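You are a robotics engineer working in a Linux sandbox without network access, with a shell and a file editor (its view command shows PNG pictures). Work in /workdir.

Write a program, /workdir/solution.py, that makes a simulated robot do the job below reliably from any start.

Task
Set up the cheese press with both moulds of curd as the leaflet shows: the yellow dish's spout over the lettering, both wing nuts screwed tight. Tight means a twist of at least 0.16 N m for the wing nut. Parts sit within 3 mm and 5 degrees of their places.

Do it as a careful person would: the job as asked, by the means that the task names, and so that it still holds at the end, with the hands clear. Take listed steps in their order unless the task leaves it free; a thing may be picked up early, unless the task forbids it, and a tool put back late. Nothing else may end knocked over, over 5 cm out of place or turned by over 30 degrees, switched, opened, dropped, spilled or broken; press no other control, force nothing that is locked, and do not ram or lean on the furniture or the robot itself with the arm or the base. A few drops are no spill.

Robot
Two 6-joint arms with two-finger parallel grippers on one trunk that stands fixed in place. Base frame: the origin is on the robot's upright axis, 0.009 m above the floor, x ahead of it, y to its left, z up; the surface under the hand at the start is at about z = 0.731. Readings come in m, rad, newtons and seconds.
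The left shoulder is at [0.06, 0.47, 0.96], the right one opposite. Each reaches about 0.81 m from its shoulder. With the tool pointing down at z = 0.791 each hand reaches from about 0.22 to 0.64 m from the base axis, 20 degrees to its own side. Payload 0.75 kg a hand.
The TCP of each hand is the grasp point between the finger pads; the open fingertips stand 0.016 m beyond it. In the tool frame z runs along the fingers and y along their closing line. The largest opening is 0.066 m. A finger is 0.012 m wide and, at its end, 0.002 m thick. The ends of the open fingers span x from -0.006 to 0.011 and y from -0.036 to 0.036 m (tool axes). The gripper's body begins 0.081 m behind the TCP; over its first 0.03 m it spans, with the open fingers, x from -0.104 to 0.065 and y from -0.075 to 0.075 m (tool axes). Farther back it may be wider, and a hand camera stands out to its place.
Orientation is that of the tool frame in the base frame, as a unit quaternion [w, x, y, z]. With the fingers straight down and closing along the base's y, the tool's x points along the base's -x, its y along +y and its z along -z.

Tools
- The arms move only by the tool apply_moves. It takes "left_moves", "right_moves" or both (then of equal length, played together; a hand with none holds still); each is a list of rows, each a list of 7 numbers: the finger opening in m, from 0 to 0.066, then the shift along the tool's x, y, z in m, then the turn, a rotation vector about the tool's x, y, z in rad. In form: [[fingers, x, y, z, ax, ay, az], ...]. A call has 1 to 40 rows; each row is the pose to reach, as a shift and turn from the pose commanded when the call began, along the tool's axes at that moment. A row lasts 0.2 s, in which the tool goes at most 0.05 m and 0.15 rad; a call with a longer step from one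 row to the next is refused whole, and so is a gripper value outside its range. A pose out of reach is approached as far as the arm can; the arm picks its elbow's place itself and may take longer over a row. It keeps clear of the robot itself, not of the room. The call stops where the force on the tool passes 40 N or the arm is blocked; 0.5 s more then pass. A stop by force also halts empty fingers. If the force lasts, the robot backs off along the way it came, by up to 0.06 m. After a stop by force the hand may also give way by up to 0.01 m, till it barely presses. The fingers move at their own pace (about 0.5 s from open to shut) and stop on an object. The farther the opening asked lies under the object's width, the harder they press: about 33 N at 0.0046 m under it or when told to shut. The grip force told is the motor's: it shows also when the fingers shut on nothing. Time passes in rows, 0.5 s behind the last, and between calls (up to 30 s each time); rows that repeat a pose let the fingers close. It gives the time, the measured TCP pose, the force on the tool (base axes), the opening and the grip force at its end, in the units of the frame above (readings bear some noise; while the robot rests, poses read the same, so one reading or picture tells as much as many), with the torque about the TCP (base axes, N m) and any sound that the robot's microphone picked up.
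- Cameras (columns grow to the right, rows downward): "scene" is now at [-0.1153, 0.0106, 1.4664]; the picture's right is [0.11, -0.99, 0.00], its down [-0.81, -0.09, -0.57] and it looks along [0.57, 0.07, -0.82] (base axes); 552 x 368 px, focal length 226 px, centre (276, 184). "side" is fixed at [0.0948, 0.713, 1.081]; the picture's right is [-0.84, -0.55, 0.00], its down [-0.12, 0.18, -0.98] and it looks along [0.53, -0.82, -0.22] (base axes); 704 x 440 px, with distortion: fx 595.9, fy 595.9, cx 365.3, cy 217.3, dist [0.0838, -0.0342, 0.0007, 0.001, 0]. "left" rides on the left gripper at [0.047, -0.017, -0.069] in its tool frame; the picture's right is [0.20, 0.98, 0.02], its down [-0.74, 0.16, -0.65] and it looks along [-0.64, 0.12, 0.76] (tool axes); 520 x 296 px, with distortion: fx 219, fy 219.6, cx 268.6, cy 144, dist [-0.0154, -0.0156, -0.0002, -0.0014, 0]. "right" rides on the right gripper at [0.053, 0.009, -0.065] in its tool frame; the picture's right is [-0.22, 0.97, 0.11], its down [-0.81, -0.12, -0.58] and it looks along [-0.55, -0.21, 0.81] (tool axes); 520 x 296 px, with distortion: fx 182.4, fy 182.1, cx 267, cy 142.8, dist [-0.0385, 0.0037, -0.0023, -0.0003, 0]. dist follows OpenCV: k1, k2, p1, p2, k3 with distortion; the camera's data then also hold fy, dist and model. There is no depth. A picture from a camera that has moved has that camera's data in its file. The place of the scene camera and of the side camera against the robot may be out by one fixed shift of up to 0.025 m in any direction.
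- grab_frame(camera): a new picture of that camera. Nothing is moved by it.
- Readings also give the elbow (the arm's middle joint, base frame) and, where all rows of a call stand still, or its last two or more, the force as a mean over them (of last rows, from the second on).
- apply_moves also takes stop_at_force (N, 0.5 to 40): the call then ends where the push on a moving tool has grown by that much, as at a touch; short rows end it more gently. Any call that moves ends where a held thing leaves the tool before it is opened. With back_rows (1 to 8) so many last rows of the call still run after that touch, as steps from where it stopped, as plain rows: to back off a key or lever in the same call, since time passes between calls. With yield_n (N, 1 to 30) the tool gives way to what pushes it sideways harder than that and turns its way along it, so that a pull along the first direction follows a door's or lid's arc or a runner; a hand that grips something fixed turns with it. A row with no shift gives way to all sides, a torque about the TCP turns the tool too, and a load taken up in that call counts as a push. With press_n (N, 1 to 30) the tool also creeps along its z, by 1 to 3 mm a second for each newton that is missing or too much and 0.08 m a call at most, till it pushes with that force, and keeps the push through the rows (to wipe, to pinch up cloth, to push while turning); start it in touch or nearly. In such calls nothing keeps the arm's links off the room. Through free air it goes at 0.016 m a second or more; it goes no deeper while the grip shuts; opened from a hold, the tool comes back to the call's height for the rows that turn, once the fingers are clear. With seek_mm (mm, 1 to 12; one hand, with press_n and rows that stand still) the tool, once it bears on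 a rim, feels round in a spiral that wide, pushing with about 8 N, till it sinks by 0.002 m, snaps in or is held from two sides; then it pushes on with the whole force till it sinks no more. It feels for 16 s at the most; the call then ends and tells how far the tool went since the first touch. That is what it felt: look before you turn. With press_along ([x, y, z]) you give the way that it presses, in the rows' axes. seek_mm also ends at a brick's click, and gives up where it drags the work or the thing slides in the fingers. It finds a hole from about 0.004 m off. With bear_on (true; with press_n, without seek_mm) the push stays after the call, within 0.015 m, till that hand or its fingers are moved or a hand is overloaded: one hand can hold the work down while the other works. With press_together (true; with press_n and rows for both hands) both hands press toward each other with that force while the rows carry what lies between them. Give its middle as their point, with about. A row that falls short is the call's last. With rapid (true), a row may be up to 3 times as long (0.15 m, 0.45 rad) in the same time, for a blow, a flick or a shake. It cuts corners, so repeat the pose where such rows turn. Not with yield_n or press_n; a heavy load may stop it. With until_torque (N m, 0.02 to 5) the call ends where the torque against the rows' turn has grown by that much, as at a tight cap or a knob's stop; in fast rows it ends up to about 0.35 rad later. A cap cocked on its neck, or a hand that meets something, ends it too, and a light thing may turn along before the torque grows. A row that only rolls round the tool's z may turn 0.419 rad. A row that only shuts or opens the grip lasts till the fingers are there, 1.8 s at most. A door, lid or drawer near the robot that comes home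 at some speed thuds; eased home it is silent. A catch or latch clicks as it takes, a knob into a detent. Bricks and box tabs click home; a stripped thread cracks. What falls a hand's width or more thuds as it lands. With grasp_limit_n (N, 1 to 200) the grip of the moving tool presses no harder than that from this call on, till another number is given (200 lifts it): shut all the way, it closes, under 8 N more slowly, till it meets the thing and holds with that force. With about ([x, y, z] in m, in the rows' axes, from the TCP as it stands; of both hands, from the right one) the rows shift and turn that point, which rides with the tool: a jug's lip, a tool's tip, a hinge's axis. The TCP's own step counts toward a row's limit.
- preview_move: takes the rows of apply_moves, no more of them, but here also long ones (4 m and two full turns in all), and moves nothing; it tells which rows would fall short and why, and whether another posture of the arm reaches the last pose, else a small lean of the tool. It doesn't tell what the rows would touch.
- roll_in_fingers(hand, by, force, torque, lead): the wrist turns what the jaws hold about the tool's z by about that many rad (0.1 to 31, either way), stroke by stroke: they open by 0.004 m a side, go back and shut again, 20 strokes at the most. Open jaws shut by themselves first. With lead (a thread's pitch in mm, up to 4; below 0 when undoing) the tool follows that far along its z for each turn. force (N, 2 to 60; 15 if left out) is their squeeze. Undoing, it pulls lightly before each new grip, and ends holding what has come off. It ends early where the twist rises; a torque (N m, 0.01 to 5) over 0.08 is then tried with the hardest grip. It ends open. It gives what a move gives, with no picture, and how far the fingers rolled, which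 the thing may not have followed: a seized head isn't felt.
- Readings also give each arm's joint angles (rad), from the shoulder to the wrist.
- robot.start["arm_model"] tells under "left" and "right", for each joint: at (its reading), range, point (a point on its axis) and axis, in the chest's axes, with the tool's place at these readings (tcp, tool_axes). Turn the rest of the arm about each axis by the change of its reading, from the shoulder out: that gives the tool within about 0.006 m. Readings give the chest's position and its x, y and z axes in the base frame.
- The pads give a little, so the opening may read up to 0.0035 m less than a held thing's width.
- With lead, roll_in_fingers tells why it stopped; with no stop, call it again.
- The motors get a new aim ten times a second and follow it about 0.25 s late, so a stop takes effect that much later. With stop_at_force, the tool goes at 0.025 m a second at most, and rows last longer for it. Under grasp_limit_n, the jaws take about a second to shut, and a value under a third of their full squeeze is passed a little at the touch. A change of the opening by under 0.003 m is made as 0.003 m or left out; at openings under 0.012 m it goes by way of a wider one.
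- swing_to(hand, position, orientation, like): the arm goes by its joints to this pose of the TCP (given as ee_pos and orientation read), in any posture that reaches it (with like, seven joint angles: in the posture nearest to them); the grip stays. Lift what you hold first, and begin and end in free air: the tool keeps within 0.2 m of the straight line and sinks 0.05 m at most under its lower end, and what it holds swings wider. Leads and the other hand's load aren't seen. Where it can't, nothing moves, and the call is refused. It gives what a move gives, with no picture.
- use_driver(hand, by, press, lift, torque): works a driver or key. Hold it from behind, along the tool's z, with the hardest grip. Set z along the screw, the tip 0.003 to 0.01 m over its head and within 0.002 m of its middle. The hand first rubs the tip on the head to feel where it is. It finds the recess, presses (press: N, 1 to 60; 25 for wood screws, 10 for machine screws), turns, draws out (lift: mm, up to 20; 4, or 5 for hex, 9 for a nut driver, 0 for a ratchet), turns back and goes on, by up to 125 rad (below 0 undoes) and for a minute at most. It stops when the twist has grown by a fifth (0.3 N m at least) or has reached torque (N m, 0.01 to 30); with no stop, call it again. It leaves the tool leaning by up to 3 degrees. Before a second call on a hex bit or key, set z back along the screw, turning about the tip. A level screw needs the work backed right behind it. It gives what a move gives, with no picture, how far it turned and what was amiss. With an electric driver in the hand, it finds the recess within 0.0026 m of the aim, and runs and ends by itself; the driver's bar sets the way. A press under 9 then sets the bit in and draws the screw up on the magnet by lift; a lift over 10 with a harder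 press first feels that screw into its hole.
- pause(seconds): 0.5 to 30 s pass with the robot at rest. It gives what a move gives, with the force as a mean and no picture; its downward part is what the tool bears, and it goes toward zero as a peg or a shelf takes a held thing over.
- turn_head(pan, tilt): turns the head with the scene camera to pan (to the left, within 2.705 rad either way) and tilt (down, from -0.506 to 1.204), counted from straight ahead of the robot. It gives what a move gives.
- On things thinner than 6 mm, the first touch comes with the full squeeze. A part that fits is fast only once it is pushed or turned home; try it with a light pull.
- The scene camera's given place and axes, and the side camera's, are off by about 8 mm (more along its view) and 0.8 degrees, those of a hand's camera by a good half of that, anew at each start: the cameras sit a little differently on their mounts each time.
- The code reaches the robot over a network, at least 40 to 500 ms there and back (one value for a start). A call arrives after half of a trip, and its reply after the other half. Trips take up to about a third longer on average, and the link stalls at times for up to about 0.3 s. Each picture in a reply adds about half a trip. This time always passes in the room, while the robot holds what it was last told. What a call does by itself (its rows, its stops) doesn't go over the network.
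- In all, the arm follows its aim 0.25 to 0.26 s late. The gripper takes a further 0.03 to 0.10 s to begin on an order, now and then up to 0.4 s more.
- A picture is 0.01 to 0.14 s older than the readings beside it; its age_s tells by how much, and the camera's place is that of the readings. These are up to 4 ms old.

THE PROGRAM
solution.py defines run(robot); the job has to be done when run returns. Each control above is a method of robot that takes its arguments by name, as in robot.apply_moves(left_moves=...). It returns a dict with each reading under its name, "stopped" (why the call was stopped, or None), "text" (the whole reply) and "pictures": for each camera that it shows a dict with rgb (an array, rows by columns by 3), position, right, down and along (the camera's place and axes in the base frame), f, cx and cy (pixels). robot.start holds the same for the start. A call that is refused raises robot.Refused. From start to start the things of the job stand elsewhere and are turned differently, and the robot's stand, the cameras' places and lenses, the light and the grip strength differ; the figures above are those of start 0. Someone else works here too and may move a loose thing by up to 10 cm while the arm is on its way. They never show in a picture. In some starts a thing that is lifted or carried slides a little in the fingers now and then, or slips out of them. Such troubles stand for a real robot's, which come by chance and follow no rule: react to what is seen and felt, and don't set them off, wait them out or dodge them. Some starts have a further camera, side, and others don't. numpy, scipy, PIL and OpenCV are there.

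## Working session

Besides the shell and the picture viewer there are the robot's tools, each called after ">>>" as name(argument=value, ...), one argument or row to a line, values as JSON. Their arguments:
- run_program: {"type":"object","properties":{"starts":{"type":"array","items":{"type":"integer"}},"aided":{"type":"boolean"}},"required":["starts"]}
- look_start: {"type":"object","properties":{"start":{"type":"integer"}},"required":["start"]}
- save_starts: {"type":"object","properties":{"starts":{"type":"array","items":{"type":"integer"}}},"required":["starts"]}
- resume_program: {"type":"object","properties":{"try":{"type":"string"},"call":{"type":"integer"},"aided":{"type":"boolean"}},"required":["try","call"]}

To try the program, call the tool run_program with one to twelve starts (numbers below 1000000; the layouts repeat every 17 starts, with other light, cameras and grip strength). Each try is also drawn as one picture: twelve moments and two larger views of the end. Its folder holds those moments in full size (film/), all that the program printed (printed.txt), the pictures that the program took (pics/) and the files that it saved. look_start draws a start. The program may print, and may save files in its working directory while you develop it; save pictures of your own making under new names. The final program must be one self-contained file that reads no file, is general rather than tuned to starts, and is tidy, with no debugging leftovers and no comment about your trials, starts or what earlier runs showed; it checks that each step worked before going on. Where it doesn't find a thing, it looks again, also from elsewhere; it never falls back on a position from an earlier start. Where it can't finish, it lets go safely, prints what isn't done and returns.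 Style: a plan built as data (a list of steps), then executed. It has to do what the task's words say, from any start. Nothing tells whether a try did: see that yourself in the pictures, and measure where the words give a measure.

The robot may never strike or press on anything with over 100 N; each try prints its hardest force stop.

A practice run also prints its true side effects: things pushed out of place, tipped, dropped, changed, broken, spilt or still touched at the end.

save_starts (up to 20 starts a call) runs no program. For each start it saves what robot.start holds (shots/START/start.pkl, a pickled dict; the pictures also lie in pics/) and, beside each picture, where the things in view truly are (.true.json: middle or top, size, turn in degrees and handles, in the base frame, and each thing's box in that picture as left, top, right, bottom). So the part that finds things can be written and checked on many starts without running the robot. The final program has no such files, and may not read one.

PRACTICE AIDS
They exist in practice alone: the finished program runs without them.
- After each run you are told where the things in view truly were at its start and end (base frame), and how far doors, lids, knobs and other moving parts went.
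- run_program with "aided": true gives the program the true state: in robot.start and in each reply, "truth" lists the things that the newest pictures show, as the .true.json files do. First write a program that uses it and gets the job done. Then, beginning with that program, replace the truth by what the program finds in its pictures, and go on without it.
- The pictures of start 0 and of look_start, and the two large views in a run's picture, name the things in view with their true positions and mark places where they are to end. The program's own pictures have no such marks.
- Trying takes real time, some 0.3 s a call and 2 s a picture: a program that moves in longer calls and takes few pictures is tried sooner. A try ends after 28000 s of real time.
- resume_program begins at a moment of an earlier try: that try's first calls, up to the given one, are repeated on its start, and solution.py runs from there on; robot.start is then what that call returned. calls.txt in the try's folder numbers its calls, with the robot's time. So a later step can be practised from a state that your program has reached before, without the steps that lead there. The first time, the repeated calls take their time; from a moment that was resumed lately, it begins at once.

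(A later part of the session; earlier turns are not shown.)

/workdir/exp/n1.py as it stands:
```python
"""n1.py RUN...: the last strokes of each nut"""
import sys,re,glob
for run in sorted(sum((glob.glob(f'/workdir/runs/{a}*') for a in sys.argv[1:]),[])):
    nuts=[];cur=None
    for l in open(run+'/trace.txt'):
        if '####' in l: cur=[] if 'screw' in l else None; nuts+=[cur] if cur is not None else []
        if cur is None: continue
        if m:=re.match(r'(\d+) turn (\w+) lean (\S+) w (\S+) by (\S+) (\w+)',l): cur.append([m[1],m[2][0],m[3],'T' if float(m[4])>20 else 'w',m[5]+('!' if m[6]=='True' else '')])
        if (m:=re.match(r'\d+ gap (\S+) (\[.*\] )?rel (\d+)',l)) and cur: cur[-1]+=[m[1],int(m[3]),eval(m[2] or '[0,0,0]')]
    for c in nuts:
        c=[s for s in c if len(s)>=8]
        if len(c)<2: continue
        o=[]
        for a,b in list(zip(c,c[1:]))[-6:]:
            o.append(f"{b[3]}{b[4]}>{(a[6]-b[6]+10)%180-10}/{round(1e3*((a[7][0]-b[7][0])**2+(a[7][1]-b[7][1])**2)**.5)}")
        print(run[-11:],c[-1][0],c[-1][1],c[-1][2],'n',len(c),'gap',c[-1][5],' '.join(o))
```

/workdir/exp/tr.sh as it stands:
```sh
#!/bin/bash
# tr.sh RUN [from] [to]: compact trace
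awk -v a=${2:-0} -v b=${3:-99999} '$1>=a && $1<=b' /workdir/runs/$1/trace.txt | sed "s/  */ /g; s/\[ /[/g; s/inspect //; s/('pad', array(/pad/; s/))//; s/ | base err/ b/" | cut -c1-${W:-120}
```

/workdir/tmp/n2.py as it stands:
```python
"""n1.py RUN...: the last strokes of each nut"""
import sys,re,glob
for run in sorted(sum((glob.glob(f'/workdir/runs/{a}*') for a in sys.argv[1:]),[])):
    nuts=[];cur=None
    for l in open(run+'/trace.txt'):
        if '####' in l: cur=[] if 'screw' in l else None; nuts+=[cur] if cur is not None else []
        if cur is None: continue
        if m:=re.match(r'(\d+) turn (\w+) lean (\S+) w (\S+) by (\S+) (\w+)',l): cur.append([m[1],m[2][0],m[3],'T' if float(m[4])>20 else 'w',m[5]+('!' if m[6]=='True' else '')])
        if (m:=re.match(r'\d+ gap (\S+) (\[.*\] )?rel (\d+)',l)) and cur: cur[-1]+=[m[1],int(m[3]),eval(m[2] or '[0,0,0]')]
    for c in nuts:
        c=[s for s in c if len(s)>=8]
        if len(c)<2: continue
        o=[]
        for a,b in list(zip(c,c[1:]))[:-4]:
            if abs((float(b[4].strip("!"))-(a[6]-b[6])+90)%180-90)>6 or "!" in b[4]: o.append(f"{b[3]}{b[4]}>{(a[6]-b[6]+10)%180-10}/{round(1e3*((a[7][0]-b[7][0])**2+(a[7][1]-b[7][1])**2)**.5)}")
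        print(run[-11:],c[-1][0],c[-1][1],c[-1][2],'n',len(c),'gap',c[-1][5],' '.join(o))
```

```bash
cd /workdir && cat src/50_eyes.py && cat exp/harness.py exp/full.py && cat exp/n2.py
```

```text
# -------------------------------------------------------------------- looking

# Poses of the right hand about its shoulder, mirrored for the left one:
# distance, bearing, height, and the tool's lean, roll and lean aside.
PARK = (0.32, -25, 1.03, 0, 0, 0)
SURVEY = [(0.42, -5, 0.99, 0, 5, 0), (0.55, 3, 0.98, 10, 70, 0), (0.60, 24, 1.0, 25, 145, 0),
          (0.50, 42, 1.0, 10, 60, -20), (0.34, 25, 0.99, 15, -25, 0), (0.53, 45, 1.0, 0, -45, 0),
          (0.62, 43, 1.0, 30, -135, 0), (0.48, -3, 1.0, 0, -155, 0), (0.48, 15, 0.99, 0, -80, 20)]


def station(arm, distance, bearing, height, lean, roll, aside):
    mirror = -SIDES[arm.side] * DEG
    point = arm.linkage.shoulder * [1, 1, 0] + rz(mirror * bearing) @ (distance, 0, height)
    return arm.joints(arm.linkage.reaching(point, lean * DEG, mirror * roll, mirror * aside))


def put_back(poses):
    for body, T in poses.items():
        body.T = T


class Eyes:
    """Takes pictures and keeps the scene up to date."""

    def __init__(self, machine, arms):
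        self.machine, self.arms = machine, arms
        self.scene = self.head = None    # head is the survey's picture from the head
        self.blanks = {}    # per arm a view with nothing hidden but its own fingers

    def hide_arms(self, view, own=None, arms=None):
        for arm in arms or self.arms:
            stance = arm.stance()
            for slab in finger_slabs(stance.width):
                view.hide_hull(apply(stance.T, slab))
            if arm is not own:
                view.hide_balls(stance.balls())
        return view

    def overview(self):
        view = View(self.machine.picture("scene"))
        if self.head is not None:
            view.T = self.head.T
        return self.hide_arms(view)

    def view(self, arm):
        view = HandView(self.machine.picture(arm.side), arm.stance())
        view.T = view.expected()
        return self.hide_arms(view, arm)

    def tour(self, arm):
        views = []
        for stop in SURVEY:
            arm.swing(station(arm, *stop))
            self.machine.call("pause", seconds=0.5)
            views.append(HandView(self.machine.picture(arm.side), arm.stance()))
        arm.swing(station(arm, *PARK))
        arm.linkage.mount = camera_mount(views)
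        for view in views:
            view.T = view.expected()
            for slab in finger_slabs(view.stance.width):
                view.hide_hull(apply(view.stance.T, slab))
        self.blanks[arm] = views[0]
        return views

    def survey(self, pan):
        """Find the press and its parts, and calibrate the cameras and arms against them."""
        for arm in self.arms:
            arm.linkage.errors = np.zeros(Linkage.size)
            arm.follow(arm.q + np.linspace(0, 1, 5)[1:, None] * [0, -0.22, 0.1, 0, 0.1, 0])
        for arm in self.arms:
            arm.swing(station(arm, *PARK))
        self.machine.call("turn_head", pan=pan, tilt=0.82)
        overview = self.overview()
        scene = Scene(*find_press(overview))
        views = []
        for arm in self.arms:
            views += self.tour(arm)
            scene.align(views[-len(SURVEY):])
        scene.calibrate(overview, views, COARSE)
        scene.board.T = slid([overview, *views], scene.board, scene.parts)
        scene.calibrate(overview, views, MEDIUM)
        if likeness(views, [scene.base]) < 0.4:
            raise Setback("cannot find the base of the press")
        scene.find_leaflet([overview])
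        for kind in KINDS:
            scene.parts += filter(None, [scene.search(kind, [overview, *views], scene.area())])
        scene.calibrate(overview, views, FINE)
        self.scene, self.head = scene, overview
        return [overview, *views]

    def locate(self, arms, part, slack, guesses=()):
        """Fit one part to the hands' pictures, if need be from other poses; tell the likeness.

        Of the beam a hand sees too little, so the head helps.
        """
        long = part.kind == "beam"
        views = [self.view(arm) for arm in arms] + ([self.overview()] if long else [])
        others = [other for other in self.scene.parts if other is not part]
        jolts = [shifted(part.T, rz(angle * DEG)[:, 0] * 5 * MM) for angle in range(0, 360, 60)]

        def starts():
            yield from (part.T, *guesses, *jolts)
            if long:
                yield slid(views, part, others)

        best = -1
        for T in starts():
            for blurs in (MEDIUM, COARSE) if long or best < CLEAR else ():
                guess = part.posed(T)
                adjust(views, [guess], [anchor(guess, slack)], blurs, others)
                score = likeness(views, [guess], others)
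                if score > best + 0.03:
                    best, part.T = score, guess.T
        return best

    def inspect(self, arms, part):
        """Fit a part and the press to the hands' pictures, as the first hand places them."""
        scene, views = self.scene, [self.view(arm) for arm in arms]
        ties = [anchor(view, WAVERING) for view in views[1:]]
        before = {body: body.T for body in [*views, *scene.parts]}
        best, fitted = 0.3, None
        for blurs in (MEDIUM, (16, 12, *COARSE)):
            score = scene.fit_press(views, blurs, [part], ties) if best < 0.6 else 0
            if score > best + 0.03:
                best, fitted = score, {body: body.T for body in before}
            put_back(before)
        if fitted is None:
            raise Setback("the press is no longer where it was")
        put_back(fitted)
        if arms[0].load is part:
            arms[0].hold = inv(arms[0].T) @ part.T
        return likeness(views, [part], scene.parts)

    def doubt(self, arm, helper, part, guide):
        """A function that tells how ill the helper's camera places a part against its guide."""
        prior = np.diag(spread(3 * MM, 0.01) ** -2)
        lever = (part.shape.foot ** 2).sum(1).mean()
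        weights = np.r_[1, 1, 0.7, 0, 0, lever * (part.kind in KEYED)]

        def information(view):
            own, other = (view.information(thing, self.scene.parts, part.at) + prior
                          for thing in (part, guide))
            return own @ np.linalg.solve(own + other, other)

        def cost(camera):
            view = self.hide_arms(self.blanks[helper].moved(camera), arms=[arm])
            return 2 * np.log(weights @ np.diag(inv(known + information(view))))

        known = information(self.view(arm))
        return cost
import pickle,os,time
np.set_printoptions(precision=1,suppress=True,linewidth=200,legacy='1.25')
NAMES={'whey dish':'dish','filled curd mould':'mould','wooden follower':'follower','press beam':'beam','wing nut':'nut','cheese press base':'base','press parts board':'board'}
MID=dict(dish=(0,-14.75,12),mould=(0,0,35),follower=(0,0,25),beam=(0,0,10),nut=(0,0,12),base=(0,0,87),board=(0,0,-2))
class Rec:
    def __init__(s,robot): s.r=robot; s.n=0; s.start=robot.start; s.Refused=robot.Refused; s.truth=robot.start.get('truth'); s.log=open('log.txt','w'); s.tape=open('tape.pkl','wb'); s.keep(s.start)
    def keep(s,r): pickle.dump((s.n,dict(r,pictures={c:{k:v for k,v in p.items() if k!='rgb'} for c,p in (r.get('pictures') or {}).items()})),s.tape); s.tape.flush()
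    def __getattr__(s,name):
        def f(**k):
            s.n+=1; r=getattr(s.r,name)(**k); s.truth=r.get('truth',s.truth); s.keep(r)
            if name!='grab_frame':
                h=k.get('hand') or ('left' if 'left_moves' in k else 'right')
                print(s.n,name,h,{a:(len(b) if 'moves' in a else b) for a,b in k.items() if a not in('hand','like','orientation','position')},*[r.get(a) for a in('clock','stopped',h+'_ee_pos',h+'_force',h+'_moment',h+'_grip_width',h+'_grasp_force')],[l for l in r['text'].split('\n') if not l.startswith(('left','right','chest','head','clock'))],file=s.log,flush=True)
            return r
        return f
class Pick(pickle.Pickler):
    def persistent_id(s,o):
        if isinstance(o,Rec): return 'robot'
        if (isinstance(o,type) or type(o).__name__=='function') and globals().get(o.__name__) is o and o.__module__==Rec.__module__: return o.__name__
        if isinstance(o,Shape): return ('shape',[k for k in SHAPES if SHAPES[k] is o][0])
class Unpick(pickle.Unpickler):
    def persistent_load(s,i): return REC if i=='robot' else SHAPES[i[1]] if isinstance(i,tuple) else globals()[i]
def dump(o,path):
    with open(path,'wb') as f: Pick(f).dump(o)
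def checkpoint(state):
    dump(state,f'state{REC.n}.pkl'); print('checkpoint',REC.n)
def begin(robot):
    """returns the restored state when resuming, else None"""
    global REC; REC=Rec(robot)
    if robot.start.get('clock',1)>0:
        run,n=open('/workdir/tmp/resume.txt').read().split(); REC.n=int(n)
        return Unpick(open(f'/workdir/runs/{run}/state{n}.pkl','rb')).load()
def truth(kind): return [(t['centre'],t['yaw'],t['tilt']) for t in REC.truth or [] if NAMES.get(t['name'])==kind]
def draw(view,parts,z=2,gam=0.8):
    im=cv2.resize((255*(view.image/255)**gam).astype(np.uint8),None,fx=z,fy=z,interpolation=cv2.INTER_CUBIC)
    for p in parts:
        L,uv,t,w=view.outline(p,parts)
        for u,tt in zip(uv,t):
            a=((u+.5)*z-.5)*16; cv2.line(im,tuple((a-tt*10).astype(int).tolist()),tuple((a+tt*10).astype(int).tolist()),(0,255,255),1,cv2.LINE_AA,4)
    return im
def snap(view,parts,name=''): cv2.imwrite(f'v{REC.n:04d}{name}.jpg',draw(view,parts)[...,::-1])
def trace():
    """print and snap what the eyes fit"""
    import builtins; F=open('trace.txt','w'); globals()['note']=print=lambda *a,**k:builtins.print(*a,file=F,flush=True)
    LAST=[]; old_view=Eyes.view
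    def view(s,arm): v=old_view(s,arm); LAST.append(v); return v
    Eyes.view=view
    def tr(p):
        t=truth(p.kind); c=p.spot(*MID[p.kind])
        if not t: return 'no truth'
        t=min(t,key=lambda t:norm(t[0]-c)); b=truth('base'); o=f'err {(c-t[0])*1e3} tilt {tilt(p.T)/DEG:.1f}/{t[2]}'
        return o
    def wrapf(cls,name,after):
        old=getattr(cls,name)
        def f(s,*a,**k):
            r=old(s,*a,**k); after(s,r,*a,**k); return r
        setattr(cls,name,f)
    def loc(s,r,arms,part,*a,**k):
        arm=arms[0]
        if part.kind=='beam': snap(s.overview(),[part],'o')
        print(REC.n,'locate',part.kind,round(r,2),tr(part),'w %.1f'%(arm.stance().width*1e3),('pad',part.local(apply(arm.T,PAD))*1e3) if arm.load else '',flush=True); snap(LAST[-len(arms)],[part]); LAST.clear()
    def ins(s,r,arms,part,*a,**k):
        b=s.scene.base; print(REC.n,'inspect',part.kind,round(r,2),b.local(part.at)*1e3,'%.1f'%(wrap(heading(part.T)-heading(b.T),np.pi)/DEG),tr(part),'| base',tr(b).split(' tilt')[0],flush=True)
        for i,v in enumerate(LAST[-len(arms):]): snap(v,list({part,*s.scene.seated.values()}),'ab'[i])
        LAST.clear()
    wrapf(Eyes,'locate',loc); wrapf(Eyes,'inspect',ins)
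    wrapf(Planner,'transfer',lambda s,t,part,*a:print(REC.n,'== transfer',part.kind,t.arm.side,'pad',apply(t.grasp.T,PAD)*1e3,'lean %.0f cant %.0f cost %.1f'%(180-tilt(t.tool)/DEG,np.arcsin(t.tool[2,1])/DEG,t.cost),'' if t.stopover is None else t.stopover[:3,3]*1e3,flush=True))
def run(robot):
    J=begin(robot); trace()
    for a in J.eyes.arms if J else ():
        if np.abs(a.trim).max()>.015: a.trim=0*a.trim; a.steady()
    J=J or Job(REC); t0=time.time()
    att=Job.attempt
    def attempt(s,step):
        note(REC.n,'#### ',step.words,'clock',s.eyes.machine.readings['clock'],'cpu %.0f real %.0f'%(time.process_time(),time.time()-t0)); att(s,step); dump(s,f'state{REC.n}.pkl')
    Job.attempt=attempt
    rec=Hands.recover
    def recover(s):
        import traceback,sys; e=sys.exc_info()[1]; note(REC.n,'SETBACK',repr(e),[f'{f.name}:{f.lineno}' for f in traceback.extract_tb(e.__traceback__) if f.name!='f'][2:]); rec(s)
    Hands.recover=recover
    turn=Spanner.turn; look=Spanner.look
    def tturn(s):
        a=s.angle; w=s.arm.stance().width*1e3; r=turn(s); note(REC.n,'turn %s lean %.0f w %.1f by %.0f'%(s.arm.side,s.lean/DEG,w,(a-s.angle)/DEG),r); return r
    def tlook(s):
        g=look(s); t=truth('nut'); b=truth('base') or truth('beam')
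        if t and b: t=min(t,key=lambda t:norm(t[0]-s.nut.at)); note(REC.n,'gap %.1f'%(g*1e3),t[0],'rel %d'%((t[1]-b[0][1])%180))
        else: note(REC.n,'gap %.1f rel %d'%(g*1e3,(heading(s.nut.T)-heading(s.scene.base.T))/DEG%180))
        return g
    Spanner.turn=tturn; Spanner.look=tlook
    lose=Scene.lose
    Scene.lose=lambda s,p:(note(REC.n,'LOST',p.kind,p.at*1e3),lose(s,p))
    conf=Searcher.look_for
    def tconf(s,kind,o):
        n=len(s.scene.parts); conf(s,kind,o)
        for p in s.scene.parts[n:]: note(REC.n,'FOUND',p.kind,p.spot(*MID[p.kind])*1e3,round(tilt(p.T)/DEG),'press',s.scene.base.local(p.middle)*1e3)
    Searcher.look_for=tconf
    gs=Swarm.guesses
    def tgs(s,*a):
        r=gs(s,*a); k=s.part.kind; known=[p.spot(*MID[k]) for p in s.scene.parts if p.kind==k]; t=[t for t in truth(k) if all(norm(c-t[0])>.02 for c in known)]
        note(REC.n,'SEARCH',k,len(s.views),[(int(norm(p.spot(*MID[k])-t[0][0])*1e3) if t else None,round(tilt(p.T)/DEG),round(likeness(s.views[:3 if a else 9],[p],s.scene.parts),2)) for p in r[:1]],t)
        for i,v in enumerate(s.views[:3]): snap(v,r[:1],'s%d'%i)
        return r
    Swarm.guesses=tgs
    if DROP:
        rng=np.random.default_rng(int(abs(REC.start['left_ee_pos'][0]+REC.start['left_force'][0])*1e5)+DROP); trav=Arm.travel; last=Counter()
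        def travel(s,route):
            if s.load and s.load.kind in DROPS and last[s.load.kind]<=2*sum(k==s.load.kind for k,_ in J.hands.scene.seated)+(rng.random()<.4):
                last[s.load.kind]+=1; L=np.r_[0,np.cumsum(norm(np.diff(route,axis=0)*LEVERS))]; d=rng.uniform(.05,.9)*L[-1]
                trav(s,[*np.array(route)[L<d],np.array([np.interp(d,L,c) for c in np.array(route).T])]); note(REC.n,'DROP',s.load.kind,J.hands.scene.base.local(s.load.at)*1e3)
                with suppress(Setback): s.grip(s.stance().width+.012)
                raise Stopped('test drop')
            trav(s,route)
        Arm.travel=travel
    let=Scene.lettering
    def tlet(s,v): r=let(s,v); note(REC.n,'lettering %.2f'%r); return r
    Scene.lettering=tlet
    plan=[p for p in build_plan() if p.action not in os.environ.get('SKIP',SKIP)]
    print('undone',[p.words for p in J.execute(plan)][:1]); note(REC.n,'#### end cpu %.0f real %.0f'%(time.process_time(),time.time()-t0))
SKIP=''; DROP=0
"""n2.py RUN [k]: twist about the stud at the end of the last strokes"""
from dev import *
import re
K=int(os.environ.get('K',9))
for run in sorted(sum((glob.glob(f'/workdir/runs/{a}*') for a in sys.argv[1:]),[])):
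    R=Replay(run.split('/')[-1]); L=[l for l in open(run+'/trace.txt',errors='ignore') if re.search('####| turn | gap ',l)]; log={int(l.split()[0]):l for l in open(run+'/log.txt')}; out=[]; rel=0; head=''
    for l,m in zip(L,L[1:]+['']):
        if '####' in l:
            if out: print(run[-2:],head,' '.join(out[-K:]))
            out=[]
        if ' gap ' in l: rel=int(l.split()[-1])
        if ' turn ' in l and ' gap ' in m and '[' in m:
            w=l.split(); n=int(w[0]); h=w[2]; head=h[0]+w[4]
            while 'until_torque' not in log.get(n,''): n-=1
            r=R.tape[n]; p=re.search(r'\[.*\]',m)[0]; S=stance_of(r,h,Linkage(h)); pad=apply(S.reading,PAD); one=float(w[6])<10
            x=unit(S.reading[:3,0]*(1,1,0))*np.sign(float(w[4]) or 1); stud=pad-x*.017*one
            M=r[h+'_moment'][2]+np.cross(S.reading[:3,3]-stud,r[h+'_force'])[2]
            adv=(rel-int(m.split()[-1])-int(w[8])+130)%180-130+int(w[8])
            out.append(f"{'o' if one else 't'}{w[8]}/{adv}:{M*100:.0f}{'*' if w[9]=='True' else ''}"+(f"w{r[h+'_grip_width']*1e3:.0f}" if abs(r[h+'_grip_width']*1e3-float(w[6]))>2 else ''))
```

```bash
cd /workdir/exp && K=14 python n2.py 042
```

```text
68 r-45 o22/0:19w7 o19/0:22w7 o17/0:25w7 o17/0:24w7 o17/0:26w7 o17/0:19w7 o17/0:29w7 o16/0:23w6 o16/1:25w7 o16/0:28w7 o17/0:23w6 o16/0:32w7 o16/0:20w6 o15/-1:18*w7
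68 r0 t180/180:7 t179/179:5 t181/181:3 t180/180:7 t180/180:9 t180/181:7 t180/179:4 t180/179:9 t180/179:14 t180/180:8 t181/181:13 t127/127:-26* t4/3:-33* t5/5:-34*
69 l-35 o92/93:-13 t87/87:17 o92/92:7 t88/89:8 o92/90:1 t89/89:22 o93/93:-8 t87/89:19 o91/90:-3 t88/88:15 o92/91:5 t19/20:-42* t4/4:-40* t4/3:-33*
69 r0 t141/141:8 t180/179:8 t180/180:4 t180/180:6 t181/181:8 t180/177:5 t181/181:12 t181/181:3 t181/180:6 t180/180:2 t180/180:10 t63/63:-15* t11/4:-31* t5/2:-34*
70 r-15 o89/90:-28 t59/51:1w0 t40/39:12 o89/89:-16 t91/91:10 o89/89:-24 t91/92:9 o89/89:-19 t91/91:9 o89/89:-21 t91/91:9 o85/85:12* t4/2:-37* t3/2:-39*
70 r0 t106/105:7 t180/180:7 t180/179:5 t180/180:12 t180/180:7 t180/180:12 t179/179:12 t180/180:11 t180/180:6 t180/181:5 t83/83:-28* t4/4:-34* t4/4:-33*
71 l-5 t180/178:3 t181/180:4 t180/181:4 t180/181:3 t180/178:6 t179/180:6 t180/180:5 t180/179:5 t180/179:6 t182/181:2 t181/180:6 t181/181:4 t175/174:-28* t10/4:-28*
71 l-5 t4/1:-35* t3/1:-33* t6/0:-30*
71 r-20 o91/92:-17 t90/90:11 o89/90:-6 t91/90:10 o90/90:-13 t90/90:14 o90/90:-13 t90/90:13 o89/90:-22 t90/89:12 o91/91:-17 t66/66:-40* t3/2:-38* t4/1:-38*
72 r-35 t92/93:15 o89/88:-7 t92/93:20 o87/88:-4 t92/91:20 o89/89:-6 t91/91:24 o89/87:-7 t92/92:18 o89/90:-6 t93/90:18 o90/91:-2 t91/91:16 o89/89:-3
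72 r-35 t79/79:24 o90/91:-5 t91/91:16 o90/88:0 t72/65:-36* t3/0:-33* t2/0:-30*
72 r0 t181/181:7 t179/178:9 t180/181:3 t180/180:10 t180/179:7 t180/179:3 t182/182:6 t180/180:9 t179/179:1 t180/181:11 t179/179:6 t24/24:-22* t5/5:-35* t3/4:-33*
73 r-40 t92/91:23 o89/89:-11 t92/91:19 o89/90:-9 t92/91:21 o89/89:-7 t92/92:20 o88/87:4 t92/92:24 o86/81:26 o8/0:30 o5/0:34* o5/1:30* o6/-1:21*
73 r0 t117/116:11 t180/180:10 t180/180:13 t181/180:10 t180/179:7 t181/181:9 t180/180:2 t181/180:5 t180/180:10 t180/178:10 t181/183:8 t73/66:-18* t5/6:-34* t4/3:-35*
74 l-40 t88/88:27 o92/91:1 t90/89:29 o91/93:-6 t87/87:32 o92/92:2 t88/87:30 o92/91:7 t89/89:35 o91/92:10 t89/89:32 o89/48:32w10 o8/0:16* o1/0:14*
74 r0 t179/179:9 t180/181:5 t180/178:8 t181/177:8 t185/183:4 t180/181:5 t181/179:3 t180/181:4 t180/180:4 t179/180:8 t181/181:7 t108/108:-19* t11/5:-35* t10/4:-28*
75 l-15 t90/90:11 o90/90:-2 t91/91:9 o90/89:-6 t90/90:9 o91/90:-6 t90/90:12 o91/90:-1 t90/90:10 o90/90:-7 t90/91:9 o20/19:10* o6/4:4* o4/3:2*
75 r-20 o90/89:-7 t91/91:8 o90/90:-4 t89/89:12 o90/90:-8 t89/89:17 o91/91:-7 t90/90:15 o90/89:-9 t92/92:16 o88/87:2 t15/11:-22* t5/-2:-32* t7/2:-25*
76 l-40 o89/87:-3 t90/91:26 o90/89:11 t91/91:24 o90/88:18 t91/90:26 o91/91:11 t90/90:30 o90/88:15 t91/91:29 o91/90:9 t43/44:-32* t4/4:-32* t4/3:-31*
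76 r0 t180/179:10 t180/180:11 t181/175:9 t184/185:3 t181/179:14 t181/180:5 t181/180:9 t180/180:10 t179/181:11 t180/180:13 t180/180:3 t84/84:-33* t4/3:-30* t4/2:-38*
77 l-30 t89/89:21 o91/91:2 t90/90:23 o90/89:1 t90/90:21 o90/90:-2 t89/91:24 o90/90:1 t89/90:25 o91/90:-6 t88/89:23 o59/56:17* o3/0:24* o2/0:19*
77 r0 t97/97:11 t180/179:12 t180/180:9
77 r0 t181/180:10 t179/180:1 t180/179:10 t181/181:7 t179/180:11 t181/181:13 t179/179:9 t181/181:12 t179/178:12 t117/117:-15* t3/2:-34* t6/0:-34*
78 l0 t181/181:9 t179/180:3 t180/180:6 t179/181:7 t180/180:7 t180/180:9 t180/179:9 t180/180:4 t180/180:5 t179/181:7 t179/179:20 t10/10:-29* t4/3:-31* t3/3:-29*
78 r-25 o89/90:-9 t90/90:17 o90/90:-13 t89/90:19 o90/89:-5 t91/91:16 o90/91:-16 t90/89:17 o89/91:-17 t89/89:16 o90/91:-11 t39/37:-27* t2/-1:-27* t3/-1:-31*
79 r-25 t89/89:14 o90/91:-18 t89/88:14 o91/92:-6 t89/90:18 o90/89:-11 t90/90:16 o91/91:-16 t89/89:15 o89/86:5 t12/1:-10w0 t4/4:-42* t7/3:-38* t2/-2:-36*
79 r0 t132/130:9 t179/179:12 t180/180:5 t180/180:10 t180/180:11 t180/180:9 t180/180:8 t180/180:11 t180/180:7 t180/180:10 t123/123:-28* t5/3:-36* t3/0:-33*
```

```bash
cd /workdir/exp && K=26 python n2.py 042_start68; W=150 ./tr.sh 042_start68 364 700 | grep -E "turn|gap|####|SETBACK" | head -70
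```

```text
68 r-45 t92/91:25 o88/87:-1 t93/93:24 o89/88:-6 t92/91:23 o89/90:-6 t91/90:28 o89/47:25w10 o37/-1:21w10 o34/0:25w10 o29/0:22w9 o28/0:28w8 o22/0:19w7 o19/0:22w7 o17/0:25w7 o17/0:24w7 o17/0:26w7 o17/0:19w7 o17/0:29w7 o16/0:23w6 o16/1:25w7 o16/0:28w7 o17/0:23w6 o16/0:32w7 o16/0:20w6 o15/-1:18*w7
68 r0 t68/68:6 t181/181:12 t181/181:7 t180/180:7 t179/179:5 t181/181:3 t180/180:7 t180/180:9 t180/181:7 t180/179:4 t180/179:9 t180/179:14 t180/180:8 t181/181:13 t127/127:-26* t4/3:-33* t5/5:-34*
364 #### screw the left wing nut tight clock 777.0 cpu 116 real 1126
368 gap 11.3 [0.56, -0.051, 0.918] rel 149
371 turn right lean -45 w 3.4 by 67 False
374 gap 11.1 [0.56, -0.051, 0.918] rel 84
377 turn right lean -45 w 49.3 by 94 False
380 gap 10.8 [0.559, -0.051, 0.917] rel 172
383 turn right lean -45 w 3.4 by 88 False
386 gap 10.1 [0.559, -0.051, 0.917] rel 83
389 turn right lean -45 w 49.3 by 92 False
392 gap 10.4 [0.558, -0.051, 0.917] rel 172
395 turn right lean -45 w 3.4 by 89 False
398 gap 9.3 [0.558, -0.051, 0.916] rel 84
401 turn right lean -45 w 49.3 by 92 False
404 gap 9.6 [0.558, -0.051, 0.916] rel 172
407 turn right lean -45 w 3.4 by 89 False
410 gap 8.9 [0.558, -0.05, 0.916] rel 83
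413 turn right lean -45 w 49.3 by 93 False
416 gap 9.5 [0.557, -0.05, 0.915] rel 172
419 turn right lean -45 w 3.4 by 88 False
422 gap 8.4 [0.557, -0.05, 0.915] rel 83
425 turn right lean -45 w 49.3 by 92 False
428 gap 8.5 [0.556, -0.05, 0.915] rel 170
431 turn right lean -45 w 3.4 by 87 False
434 gap 7.7 [0.556, -0.05, 0.914] rel 82
437 turn right lean -45 w 49.3 by 91 False
440 gap 7.9 [0.556, -0.05, 0.914] rel 171
443 turn right lean -45 w 3.4 by 89 False
446 gap 7.3 [0.556, -0.05, 0.914] rel 81
449 turn right lean -45 w 49.3 by 92 False
452 gap 6.8 [0.555, -0.049, 0.914] rel 171
455 turn right lean -45 w 3.4 by 88 False
458 gap 6.5 [0.555, -0.049, 0.913] rel 82
461 turn right lean -45 w 49.3 by 92 False
464 gap 6.1 [0.554, -0.049, 0.913] rel 171
467 turn right lean -45 w 3.4 by 89 False
470 gap 5.6 [0.554, -0.049, 0.913] rel 82
473 turn right lean -45 w 49.3 by 92 False
476 gap 5.3 [0.553, -0.049, 0.912] rel 171
479 turn right lean -45 w 3.4 by 89 False
482 gap 5.2 [0.553, -0.048, 0.912] rel 82
485 turn right lean -45 w 49.3 by 93 False
488 gap 4.7 [0.553, -0.048, 0.912] rel 169
491 turn right lean -45 w 3.4 by 88 False
494 gap 4.2 [0.553, -0.048, 0.911] rel 81
499 turn right lean -45 w 49.3 by 92 False
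502 gap 4.1 [0.552, -0.048, 0.911] rel 170
505 turn right lean -45 w 3.4 by 88 False
508 gap 3.5 [0.553, -0.048, 0.911] rel 83
511 turn right lean -45 w 49.3 by 93 False
514 gap 2.4 [0.552, -0.048, 0.911] rel 170
517 turn right lean -45 w 3.4 by 89 False
520 gap 2.6 [0.551, -0.048, 0.91] rel 82
523 turn right lean -45 w 49.3 by 92 False
526 gap 2.6 [0.551, -0.048, 0.91] rel 171
529 turn right lean -45 w 3.4 by 89 False
532 gap 2.2 [0.551, -0.048, 0.91] rel 81
535 turn right lean -45 w 49.3 by 91 False
538 gap 1.9 [0.551, -0.048, 0.909] rel 171
541 turn right lean -45 w 3.4 by 89 False
544 gap 2.2 [0.552, -0.042, 0.909] rel 124
548 turn right lean -45 w 3.4 by 37 False
551 gap 2.2 [0.553, -0.04, 0.909] rel 125
555 turn right lean -45 w 3.4 by 34 False
558 gap 2.4 [0.553, -0.036, 0.909] rel 125
562 turn right lean -45 w 3.4 by 29 False
565 gap 2.2 [0.554, -0.034, 0.909] rel 125
569 turn right lean -45 w 3.4 by 28 False
572 gap 2.7 [0.555, -0.029, 0.909] rel 125
576 turn right lean -45 w 3.4 by 22 False
579 gap 2.6 [0.556, -0.026, 0.909] rel 125
```

```bash
cd /workdir/runs && for s in 71 72 77; do echo == $s; grep -n -B3 -A2 "left the tool" 042_start$s/log.txt | cut -c1-330; grep SETBACK 042_start$s/trace.txt; done
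```

```text
== 71
313-512 apply_moves left {'left_moves': 2} 1265.7 None [0.4813, 0.1285, 0.9402] [4.5, -3.4, 0.2] [0.04, 0.05, 0.02] 0.0658 0.0 []
314-513 apply_moves left {'left_moves': 4} 1267.3 None [0.4815, 0.1279, 0.9593] [-7.7, 6.7, -3.8] [-0.12, -0.21, -0.01] 0.0658 0.1 []
315-515 apply_moves left {'left_moves': 4} 1270.0 None [0.4782, 0.126, 0.9403] [2.6, -2.3, 3.3] [0.22, 0.14, 0.01] 0.0658 0.0 []
316:516 apply_moves left {'left_moves': 2} 1271.9 stopped in row 2 (left hand): the held thing left the tool; the commanded pose is now the measured one [0.4785, 0.1257, 0.9478] [-10.3, 7.9, -2.1] [-0.26, -0.14, -0.02] 0.0 24.7 ['stopped in row 2 (left hand): the held thing left the tool; the commanded pose is now the measured o
317-517 swing_to left {} 1272.9 None [0.4789, 0.1254, 0.9477] [5.8, -6.9, 2.0] [0.07, 0.12, 0.04] 0.0 24.5 []
318-518 apply_moves left {'left_moves': 2} 1274.2 None [0.479, 0.1256, 0.9465] [10.3, -8.0, 2.2] [0.15, 0.21, 0.04] 0.014 0.1 []
96 SETBACK Setback('the mould is no longer where it was') ['fit:2081', 'pick:1954']
358 SETBACK Setback('cannot see the nut in the fingers') ['fit:2083', 'insert:2050', 'enter:2025', 'watch:1987', 'check_hold:1980']
372 SETBACK Setback('the nut is no longer where it was') ['fit:2081', 'pick:1954']
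517 SETBACK Stopped('the left arm was stopped: stopped in row 2 (left hand): the held thing left the tool; the commanded pose is now the measured one') ['tighten:2374', 'take:2347', 'grip:1394', 'play:1325']
== 72
328-529 apply_moves right {'right_moves': 2} 1002.8 None [0.4823, -0.0459, 0.9329] [-1.9, -5.0, -2.3] [0.13, -0.12, 0.11] 0.0659 0.2 []
329-530 apply_moves right {'right_moves': 17} 1006.8 None [0.5028, -0.0532, 0.9507] [-11.6, -7.7, -2.1] [-0.01, -0.21, -0.1] 0.0659 0.1 []
330-532 apply_moves right {'right_moves': 4} 1008.6 None [0.5016, -0.0518, 0.9324] [0.9, 1.0, 3.2] [-0.18, 0.11, 0.12] 0.0659 0.0 []
331:533 apply_moves right {'right_moves': 2} 1010.6 stopped in row 2 (right hand): the held thing left the tool; the commanded pose is now the measured one [0.5011, -0.0492, 0.9342] [-0.4, -0.5, -0.2] [0.11, -0.07, -0.04] 0.0 24.2 ['stopped in row 2 (right hand): the held thing left the tool; the commanded pose is now the measur
332-534 swing_to right {} 1011.4 None [0.5009, -0.0496, 0.9344] [1.7, 0.2, 0.3] [-0.07, 0.09, 0.06] 0.0 23.7 []
333-535 apply_moves right {'right_moves': 2} 1012.9 None [0.5017, -0.0495, 0.9344] [1.3, 1.1, -0.8] [0.15, -0.09, -0.05] 0.014 0.1 []
534 SETBACK Stopped('the right arm was stopped: stopped in row 2 (right hand): the held thing left the tool; the commanded pose is now the measured one') ['tighten:2374', 'take:2347', 'grip:1394', 'play:1325']
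== 77
94-148 apply_moves right {'right_moves': 4} 271.0 None [0.2941, 0.003, 0.8007] [0.1, 1.1, 3.5] [-0.26, 0.03, 0.03] 0.0661 0.1 []
95-149 apply_moves right {'right_moves': 2} 272.5 None [0.2944, 0.0031, 0.8006] [-2.3, -4.8, 0.2] [-0.22, 0.08, -0.01] 0.0556 33.1 []
96-150 apply_moves right {'right_moves': 7} 274.7 None [0.294, 0.0008, 0.8314] [0.7, 2.0, -7.1] [0.17, -0.18, 0.01] 0.0556 33.0 []
97:152 apply_moves right {'right_moves': 25} 277.2 stopped in row 5 (right hand): the held thing left the tool; the commanded pose is now the measured one [0.3305, -0.0058, 0.896] [4.2, 7.5, 1.1] [-0.23, 0.06, 0.01] 0.0 25.7 ['stopped in row 5 (right hand): the held thing left the tool; the commanded pose is now the measured one
98-153 swing_to right {} 278.0 None [0.3301, -0.0061, 0.896] [-1.2, 1.0, -0.9] [0.03, -0.12, 0.03] 0.0 25.0 []
99-154 apply_moves right {'right_moves': 2} 279.1 None [0.3301, -0.0061, 0.896] [0.0, 0.0, -2.2] [0.03, -0.13, 0.01] 0.0 24.9 []
--
394-592 apply_moves right {'right_moves': 29} 1189.0 None [0.5072, -0.1637, 0.9594] [15.5, 10.9, 1.5] [-0.07, 0.26, -0.02] 0.0661 0.1 []
395-594 apply_moves right {'right_moves': 4} 1191.3 None [0.5076, -0.1633, 0.9436] [12.1, 8.5, 2.2] [-0.18, 0.12, -0.01] 0.0661 0.1 []
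396-595 apply_moves right {'right_moves': 3} 1192.5 None [0.5079, -0.163, 0.9418] [10.6, 7.3, 1.1] [-0.09, 0.01, 0.0] 0.0661 0.0 []
397:596 apply_moves right {'right_moves': 2} 1194.5 stopped in row 2 (right hand): the held thing left the tool; the commanded pose is now the measured one [0.5087, -0.162, 0.948] [6.0, 4.1, 1.5] [-0.04, -0.02, 0.02] 0.0 23.3 ['stopped in row 2 (right hand): the held thing left the tool; the commanded pose is now the measured on
398-597 swing_to right {} 1195.4 None [0.5079, -0.1631, 0.9422] [13.4, 9.5, 2.0] [-0.02, 0.24, 0.01] 0.0 22.3 []
399-598 apply_moves right {'right_moves': 2} 1196.4 None [0.5071, -0.1644, 0.9378] [15.1, 11.0, 3.1] [-0.06, 0.23, 0.0] 0.0139 0.0 []
153 SETBACK Stopped('the right arm was stopped: stopped in row 5 (right hand): the held thing left the tool; the commanded pose is now the measured one') ['fit:2083', 'insert:2044', 'carry:2006', 'go:1916', 'travel:1355', 'follow:1333', 'play:1325']
597 SETBACK Stopped('the right arm was stopped: stopped in row 2 (right hand): the held thing left the tool; the commanded pose is now the measured one') ['tighten:2374', 'take:2347', 'grip:1394', 'play:1325']
```

```bash
cd /workdir/runs && for s in 68 69 70 73 74 75 76 78 79; do echo == $s; grep -E "SETBACK|LOST|FOUND" 042_start$s/trace.txt | cut -c1-250; tail -1 042_start$s/trace.txt; done
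```

```text
== 68
110 LOST mould [316.3  40.1 732.3]
110 SETBACK Setback('the mould is no longer where it was') ['fit:2081', 'pick:1954']
128 FOUND mould [351.   97.4 765.4] 0 press [-265.9 -213.7   21.6]
780 #### end cpu 155 real 2310
== 69
134 LOST mould [ 405.8 -257.9  746.6]
134 SETBACK Setback('the mould is no longer where it was') ['fit:2081', 'pick:1954']
231 FOUND mould [ 457.  -333.9  781.1] 0 press [256.8 -31.5  35.5]
233 SETBACK Setback('the mould has shifted') ['fit:2081', 'pick:1956']
740 #### end cpu 238 real 2181
== 70
605 #### end cpu 124 real 1598
== 73
253 SETBACK Setback('the mould does not go in') ['fit:2083', 'insert:2054']
826 #### end cpu 141 real 2496
== 74
140 SETBACK Stopped('the right arm was stopped: stopped in row 7 (right hand): the held thing left the tool; the commanded pose is now the measured one') ['fit:2081', 'pick:1963', 'rise:1368', 'follow:1333', 'play:1325']
141 LOST mould [ 470.9 -252.2  795.6]
161 FOUND mould [ 461.9 -250.9  784.3] 0 press [180.5 -56.   36.3]
693 #### end cpu 151 real 1951
== 75
710 #### end cpu 153 real 2203
== 76
79 SETBACK Stopped('the right arm was stopped: stopped in row 3 (right hand): the force on the tool passed its limit at 40 N (the readings are from after the stop); the commanded pose is now the measured one') ['fit:2087', 'set_down:2016', 'carry:200
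122 SETBACK Setback('the dish does not sit right') ['fit:2083', 'insert:2058', 'check_seat:2068']
400 SETBACK Stopped('the right arm was stopped: stopped in row 6 (right hand): the held thing left the tool; the commanded pose is now the measured one') ['fit:2081', 'pick:1963', 'rise:1368', 'follow:1333', 'play:1325']
401 LOST nut [ 601.9 -486.7  799.1]
424 FOUND nut [ 629.9 -496.7  770.3] 117 press [424.9 134.1   8.2]
744 #### end cpu 180 real 2060
== 78
641 #### end cpu 138 real 1866
== 79
363 SETBACK Setback('the nut does not sit right') ['fit:2083', 'insert:2058', 'check_seat:2068']
368 LOST nut [ 486.1 -258.7  905.4]
368 SETBACK Setback('the nut is no longer where it was') ['fit:2081', 'pick:1954']
443 FOUND nut [ 426.4 -142.5  753.5] 14 press [-14.1 -73.4   9.3]
446 SETBACK Setback('the nut has shifted') ['fit:2081', 'pick:1956']
449 LOST nut [ 439.8 -149.2  742.4]
449 SETBACK Setback('no arm can get at the nut') ['fit:2080', 'transfer:1561']
520 FOUND nut [ 549.3 -333.2  756.3] 0 press [175.8  71.5  11.7]
791 #### end cpu 282 real 2234
```

```bash
cd /workdir/runs && grep -n -B3 -A3 "passed its limit" 042_start76/log.txt | cut -c1-300; cd ../exp; W=170 ./tr.sh 042_start76 55 150
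```

```text
52-74 apply_moves right {'right_moves': 2} 120.9 None [0.3844, 0.1602, 0.7864] [-8.1, -13.1, 3.9] [0.22, -0.14, -0.14] 0.0158 0.1 []
53-75 apply_moves right {'right_moves': 2} 121.8 None [0.3839, 0.1607, 0.7869] [-4.4, -4.4, 0.6] [0.23, -0.16, -0.08] 0.0036 25.9 []
54-76 apply_moves right {'right_moves': 7} 124.1 None [0.3787, 0.155, 0.8055] [1.4, 3.0, -9.6] [0.13, 0.02, -0.12] 0.0036 26.6 []
55:78 apply_moves right {'right_moves': 40} 126.0 stopped in row 3 (right hand): the force on the tool passed its limit at 40 N (the readings are from after the stop); the commanded pose is now the measured one [0.3778, 0.1534, 0.8053] [-2.6, -2.9, -0.1] [-0.01, -0.05, -0.04] 0.0036 26.2 ['stops so 
56-79 swing_to right {} 126.8 None [0.3779, 0.1534, 0.8053] [-4.1, -5.7, -1.4] [0.05, 0.13, -0.07] 0.0036 26.5 ['stops so far: 1, the hardest at 40 N']
57-80 apply_moves right {'right_moves': 2} 127.7 None [0.3779, 0.1533, 0.8053] [-6.8, -10.3, -1.1] [0.16, 0.02, -0.1] 0.0036 25.2 ['stops so far: 1, the hardest at 40 N']
58-81 apply_moves right {'right_moves': 7} 129.7 None [0.3778, 0.1542, 0.8401] [2.5, 4.5, -9.2] [0.02, -0.03, -0.04] 0.0036 26.2 ['stops so far: 1, the hardest at 40 N']
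59:82 apply_moves right {'right_moves': 40} 132.4 stopped in row 4 (right hand): the force on the tool passed its limit at 40 N (the readings are from after the stop); the commanded pose is now the measured one [0.3786, 0.1553, 0.853] [-4.1, -6.0, -1.0] [0.07, -0.09, -0.04] 0.0036 26.2 ['stops so fa
60-83 swing_to right {} 133.2 None [0.3785, 0.1551, 0.8528] [-1.3, -2.1, -3.4] [0.16, 0.04, -0.13] 0.0036 26.3 ['stops so far: 2, the hardest at 40 N']
61-84 apply_moves right {'right_moves': 2} 134.2 None [0.3785, 0.1551, 0.8528] [-1.4, -2.2, -3.0] [0.15, 0.05, -0.13] 0.0036 26.0 ['stops so far: 2, the hardest at 40 N']
62-85 apply_moves right {'right_moves': 7} 136.1 None [0.3782, 0.1548, 0.8892] [1.7, 4.0, -8.6] [0.15, 0.05, -0.11] 0.0036 26.0 ['stops so far: 2, the hardest at 40 N']
62 lettering 0.56
62 #### put the dish on the base, spout over the lettering clock 70.5 cpu 54 real 280
63 == transfer dish right pad [-29.9 40.4 14.9] lean 45 cant -0 cost 13.2 [540. -360. 762.6]
67 locate dish 0.81 err [-6.6 1.4 2. ] tilt 0.2/0 w 15.8 
71 locate dish 0.77 err [-6.5 1.6 1.9] tilt 0.2/0 w 15.8 
77 locate dish 0.81 err [-6.4 1.9 2.9] tilt 3.2/2 w 3.6 pad[-30.3, 40.3, 13.3]
79 SETBACK Stopped('the right arm was stopped: stopped in row 3 (right hand): the force on the tool passed its limit at 40 N (the readings are from after the stop); the c
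88 locate dish 0.8 err [-1.6 2.1 1.7] tilt 0.3/0 w 3.6 pad[-29. , 40.6, 15.1]
91 #### put the dish on the base, spout over the lettering clock 154.7 cpu 60 real 378
93 == transfer dish right pad [-29.9 -40.4 14.9] lean 7 cant -1 cost 2.2 
95 locate dish 0.77 err [-2.9 4.8 -0.8] tilt 1.3/6 w 15.1 
98 locate dish 0.77 err [-2.8 4.5 -1.6] tilt 1.4/6 w 15.1 
102 locate dish 0.89 err [-1.8 3.5 -1. ] tilt 2.2/2 w 3.6 pad[-29.6, -40.6, 13.7]
105 locate dish 0.79 err [-2.7 0.4 1.5] tilt 10.7/10 w 3.6 pad[-28.6, -40.9, 12.8]
111 dish 0.77 [-2.5 -0.3 50.6] 0.2 err [-2.7 -0.1 1.2] tilt 0.1/1 b [-3.8 -0.5 1.4]
115 dish 0.76 [-1.3 -1.3 43.1] -0.0 err [-2.8 0.8 1.7] tilt 1.0/1 b [-3.9 -0.4 1.4]
118 dish 0.75 [0.2 0.6 37.5] 0.0 err [-2.6 0.7 0.8] tilt 0.9/2 b [-3.5 -0.4 1.3]
122 dish 0.76 [0.7 1. 37.2] -0.0 err [-3.6 0.1 1. ] tilt 1.4/2 b [-4. 0.5 1.8]
122 dish 0.77 [0.7 0.6 37.6] -0.1 err [-3.7 1.4 1.9] tilt 1.6/2 b [-3.7 1.7 2. ]
122 locate dish 0.76 err [-3.7 1.5 1.2] tilt 1.1/2 w 17.7 
122 SETBACK Setback('the dish does not sit right') ['fit:2083', 'insert:2058', 'check_seat:2068']
122 #### put the dish on the base, spout over the lettering clock 206.6 cpu 64 real 453
126 == transfer dish right pad [-29.9 -40.4 14.9] lean 14 cant -0 cost 2.4 
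128 locate dish 0.84 err [-4.3 2. 1.2] tilt 1.2/2 w 17.7 
132 locate dish 0.81 err [-3.7 1.5 1.5] tilt 1.4/2 w 17.7 
138 locate dish 0.76 err [-4.2 2.3 2.2] tilt 2.2/2 w 3.6 pad[-28.7, -40.8, 14.1]
140 locate dish 0.79 err [-3.5 1.8 2. ] tilt 0.6/1 w 3.6 pad[-28.6, -40.8, 14.2]
146 dish 0.76 [1.6 -0.9 47.2] 0.1 err [-3.9 2.5 2.3] tilt 0.9/1 b [-4.4 2.1 1.7]
```

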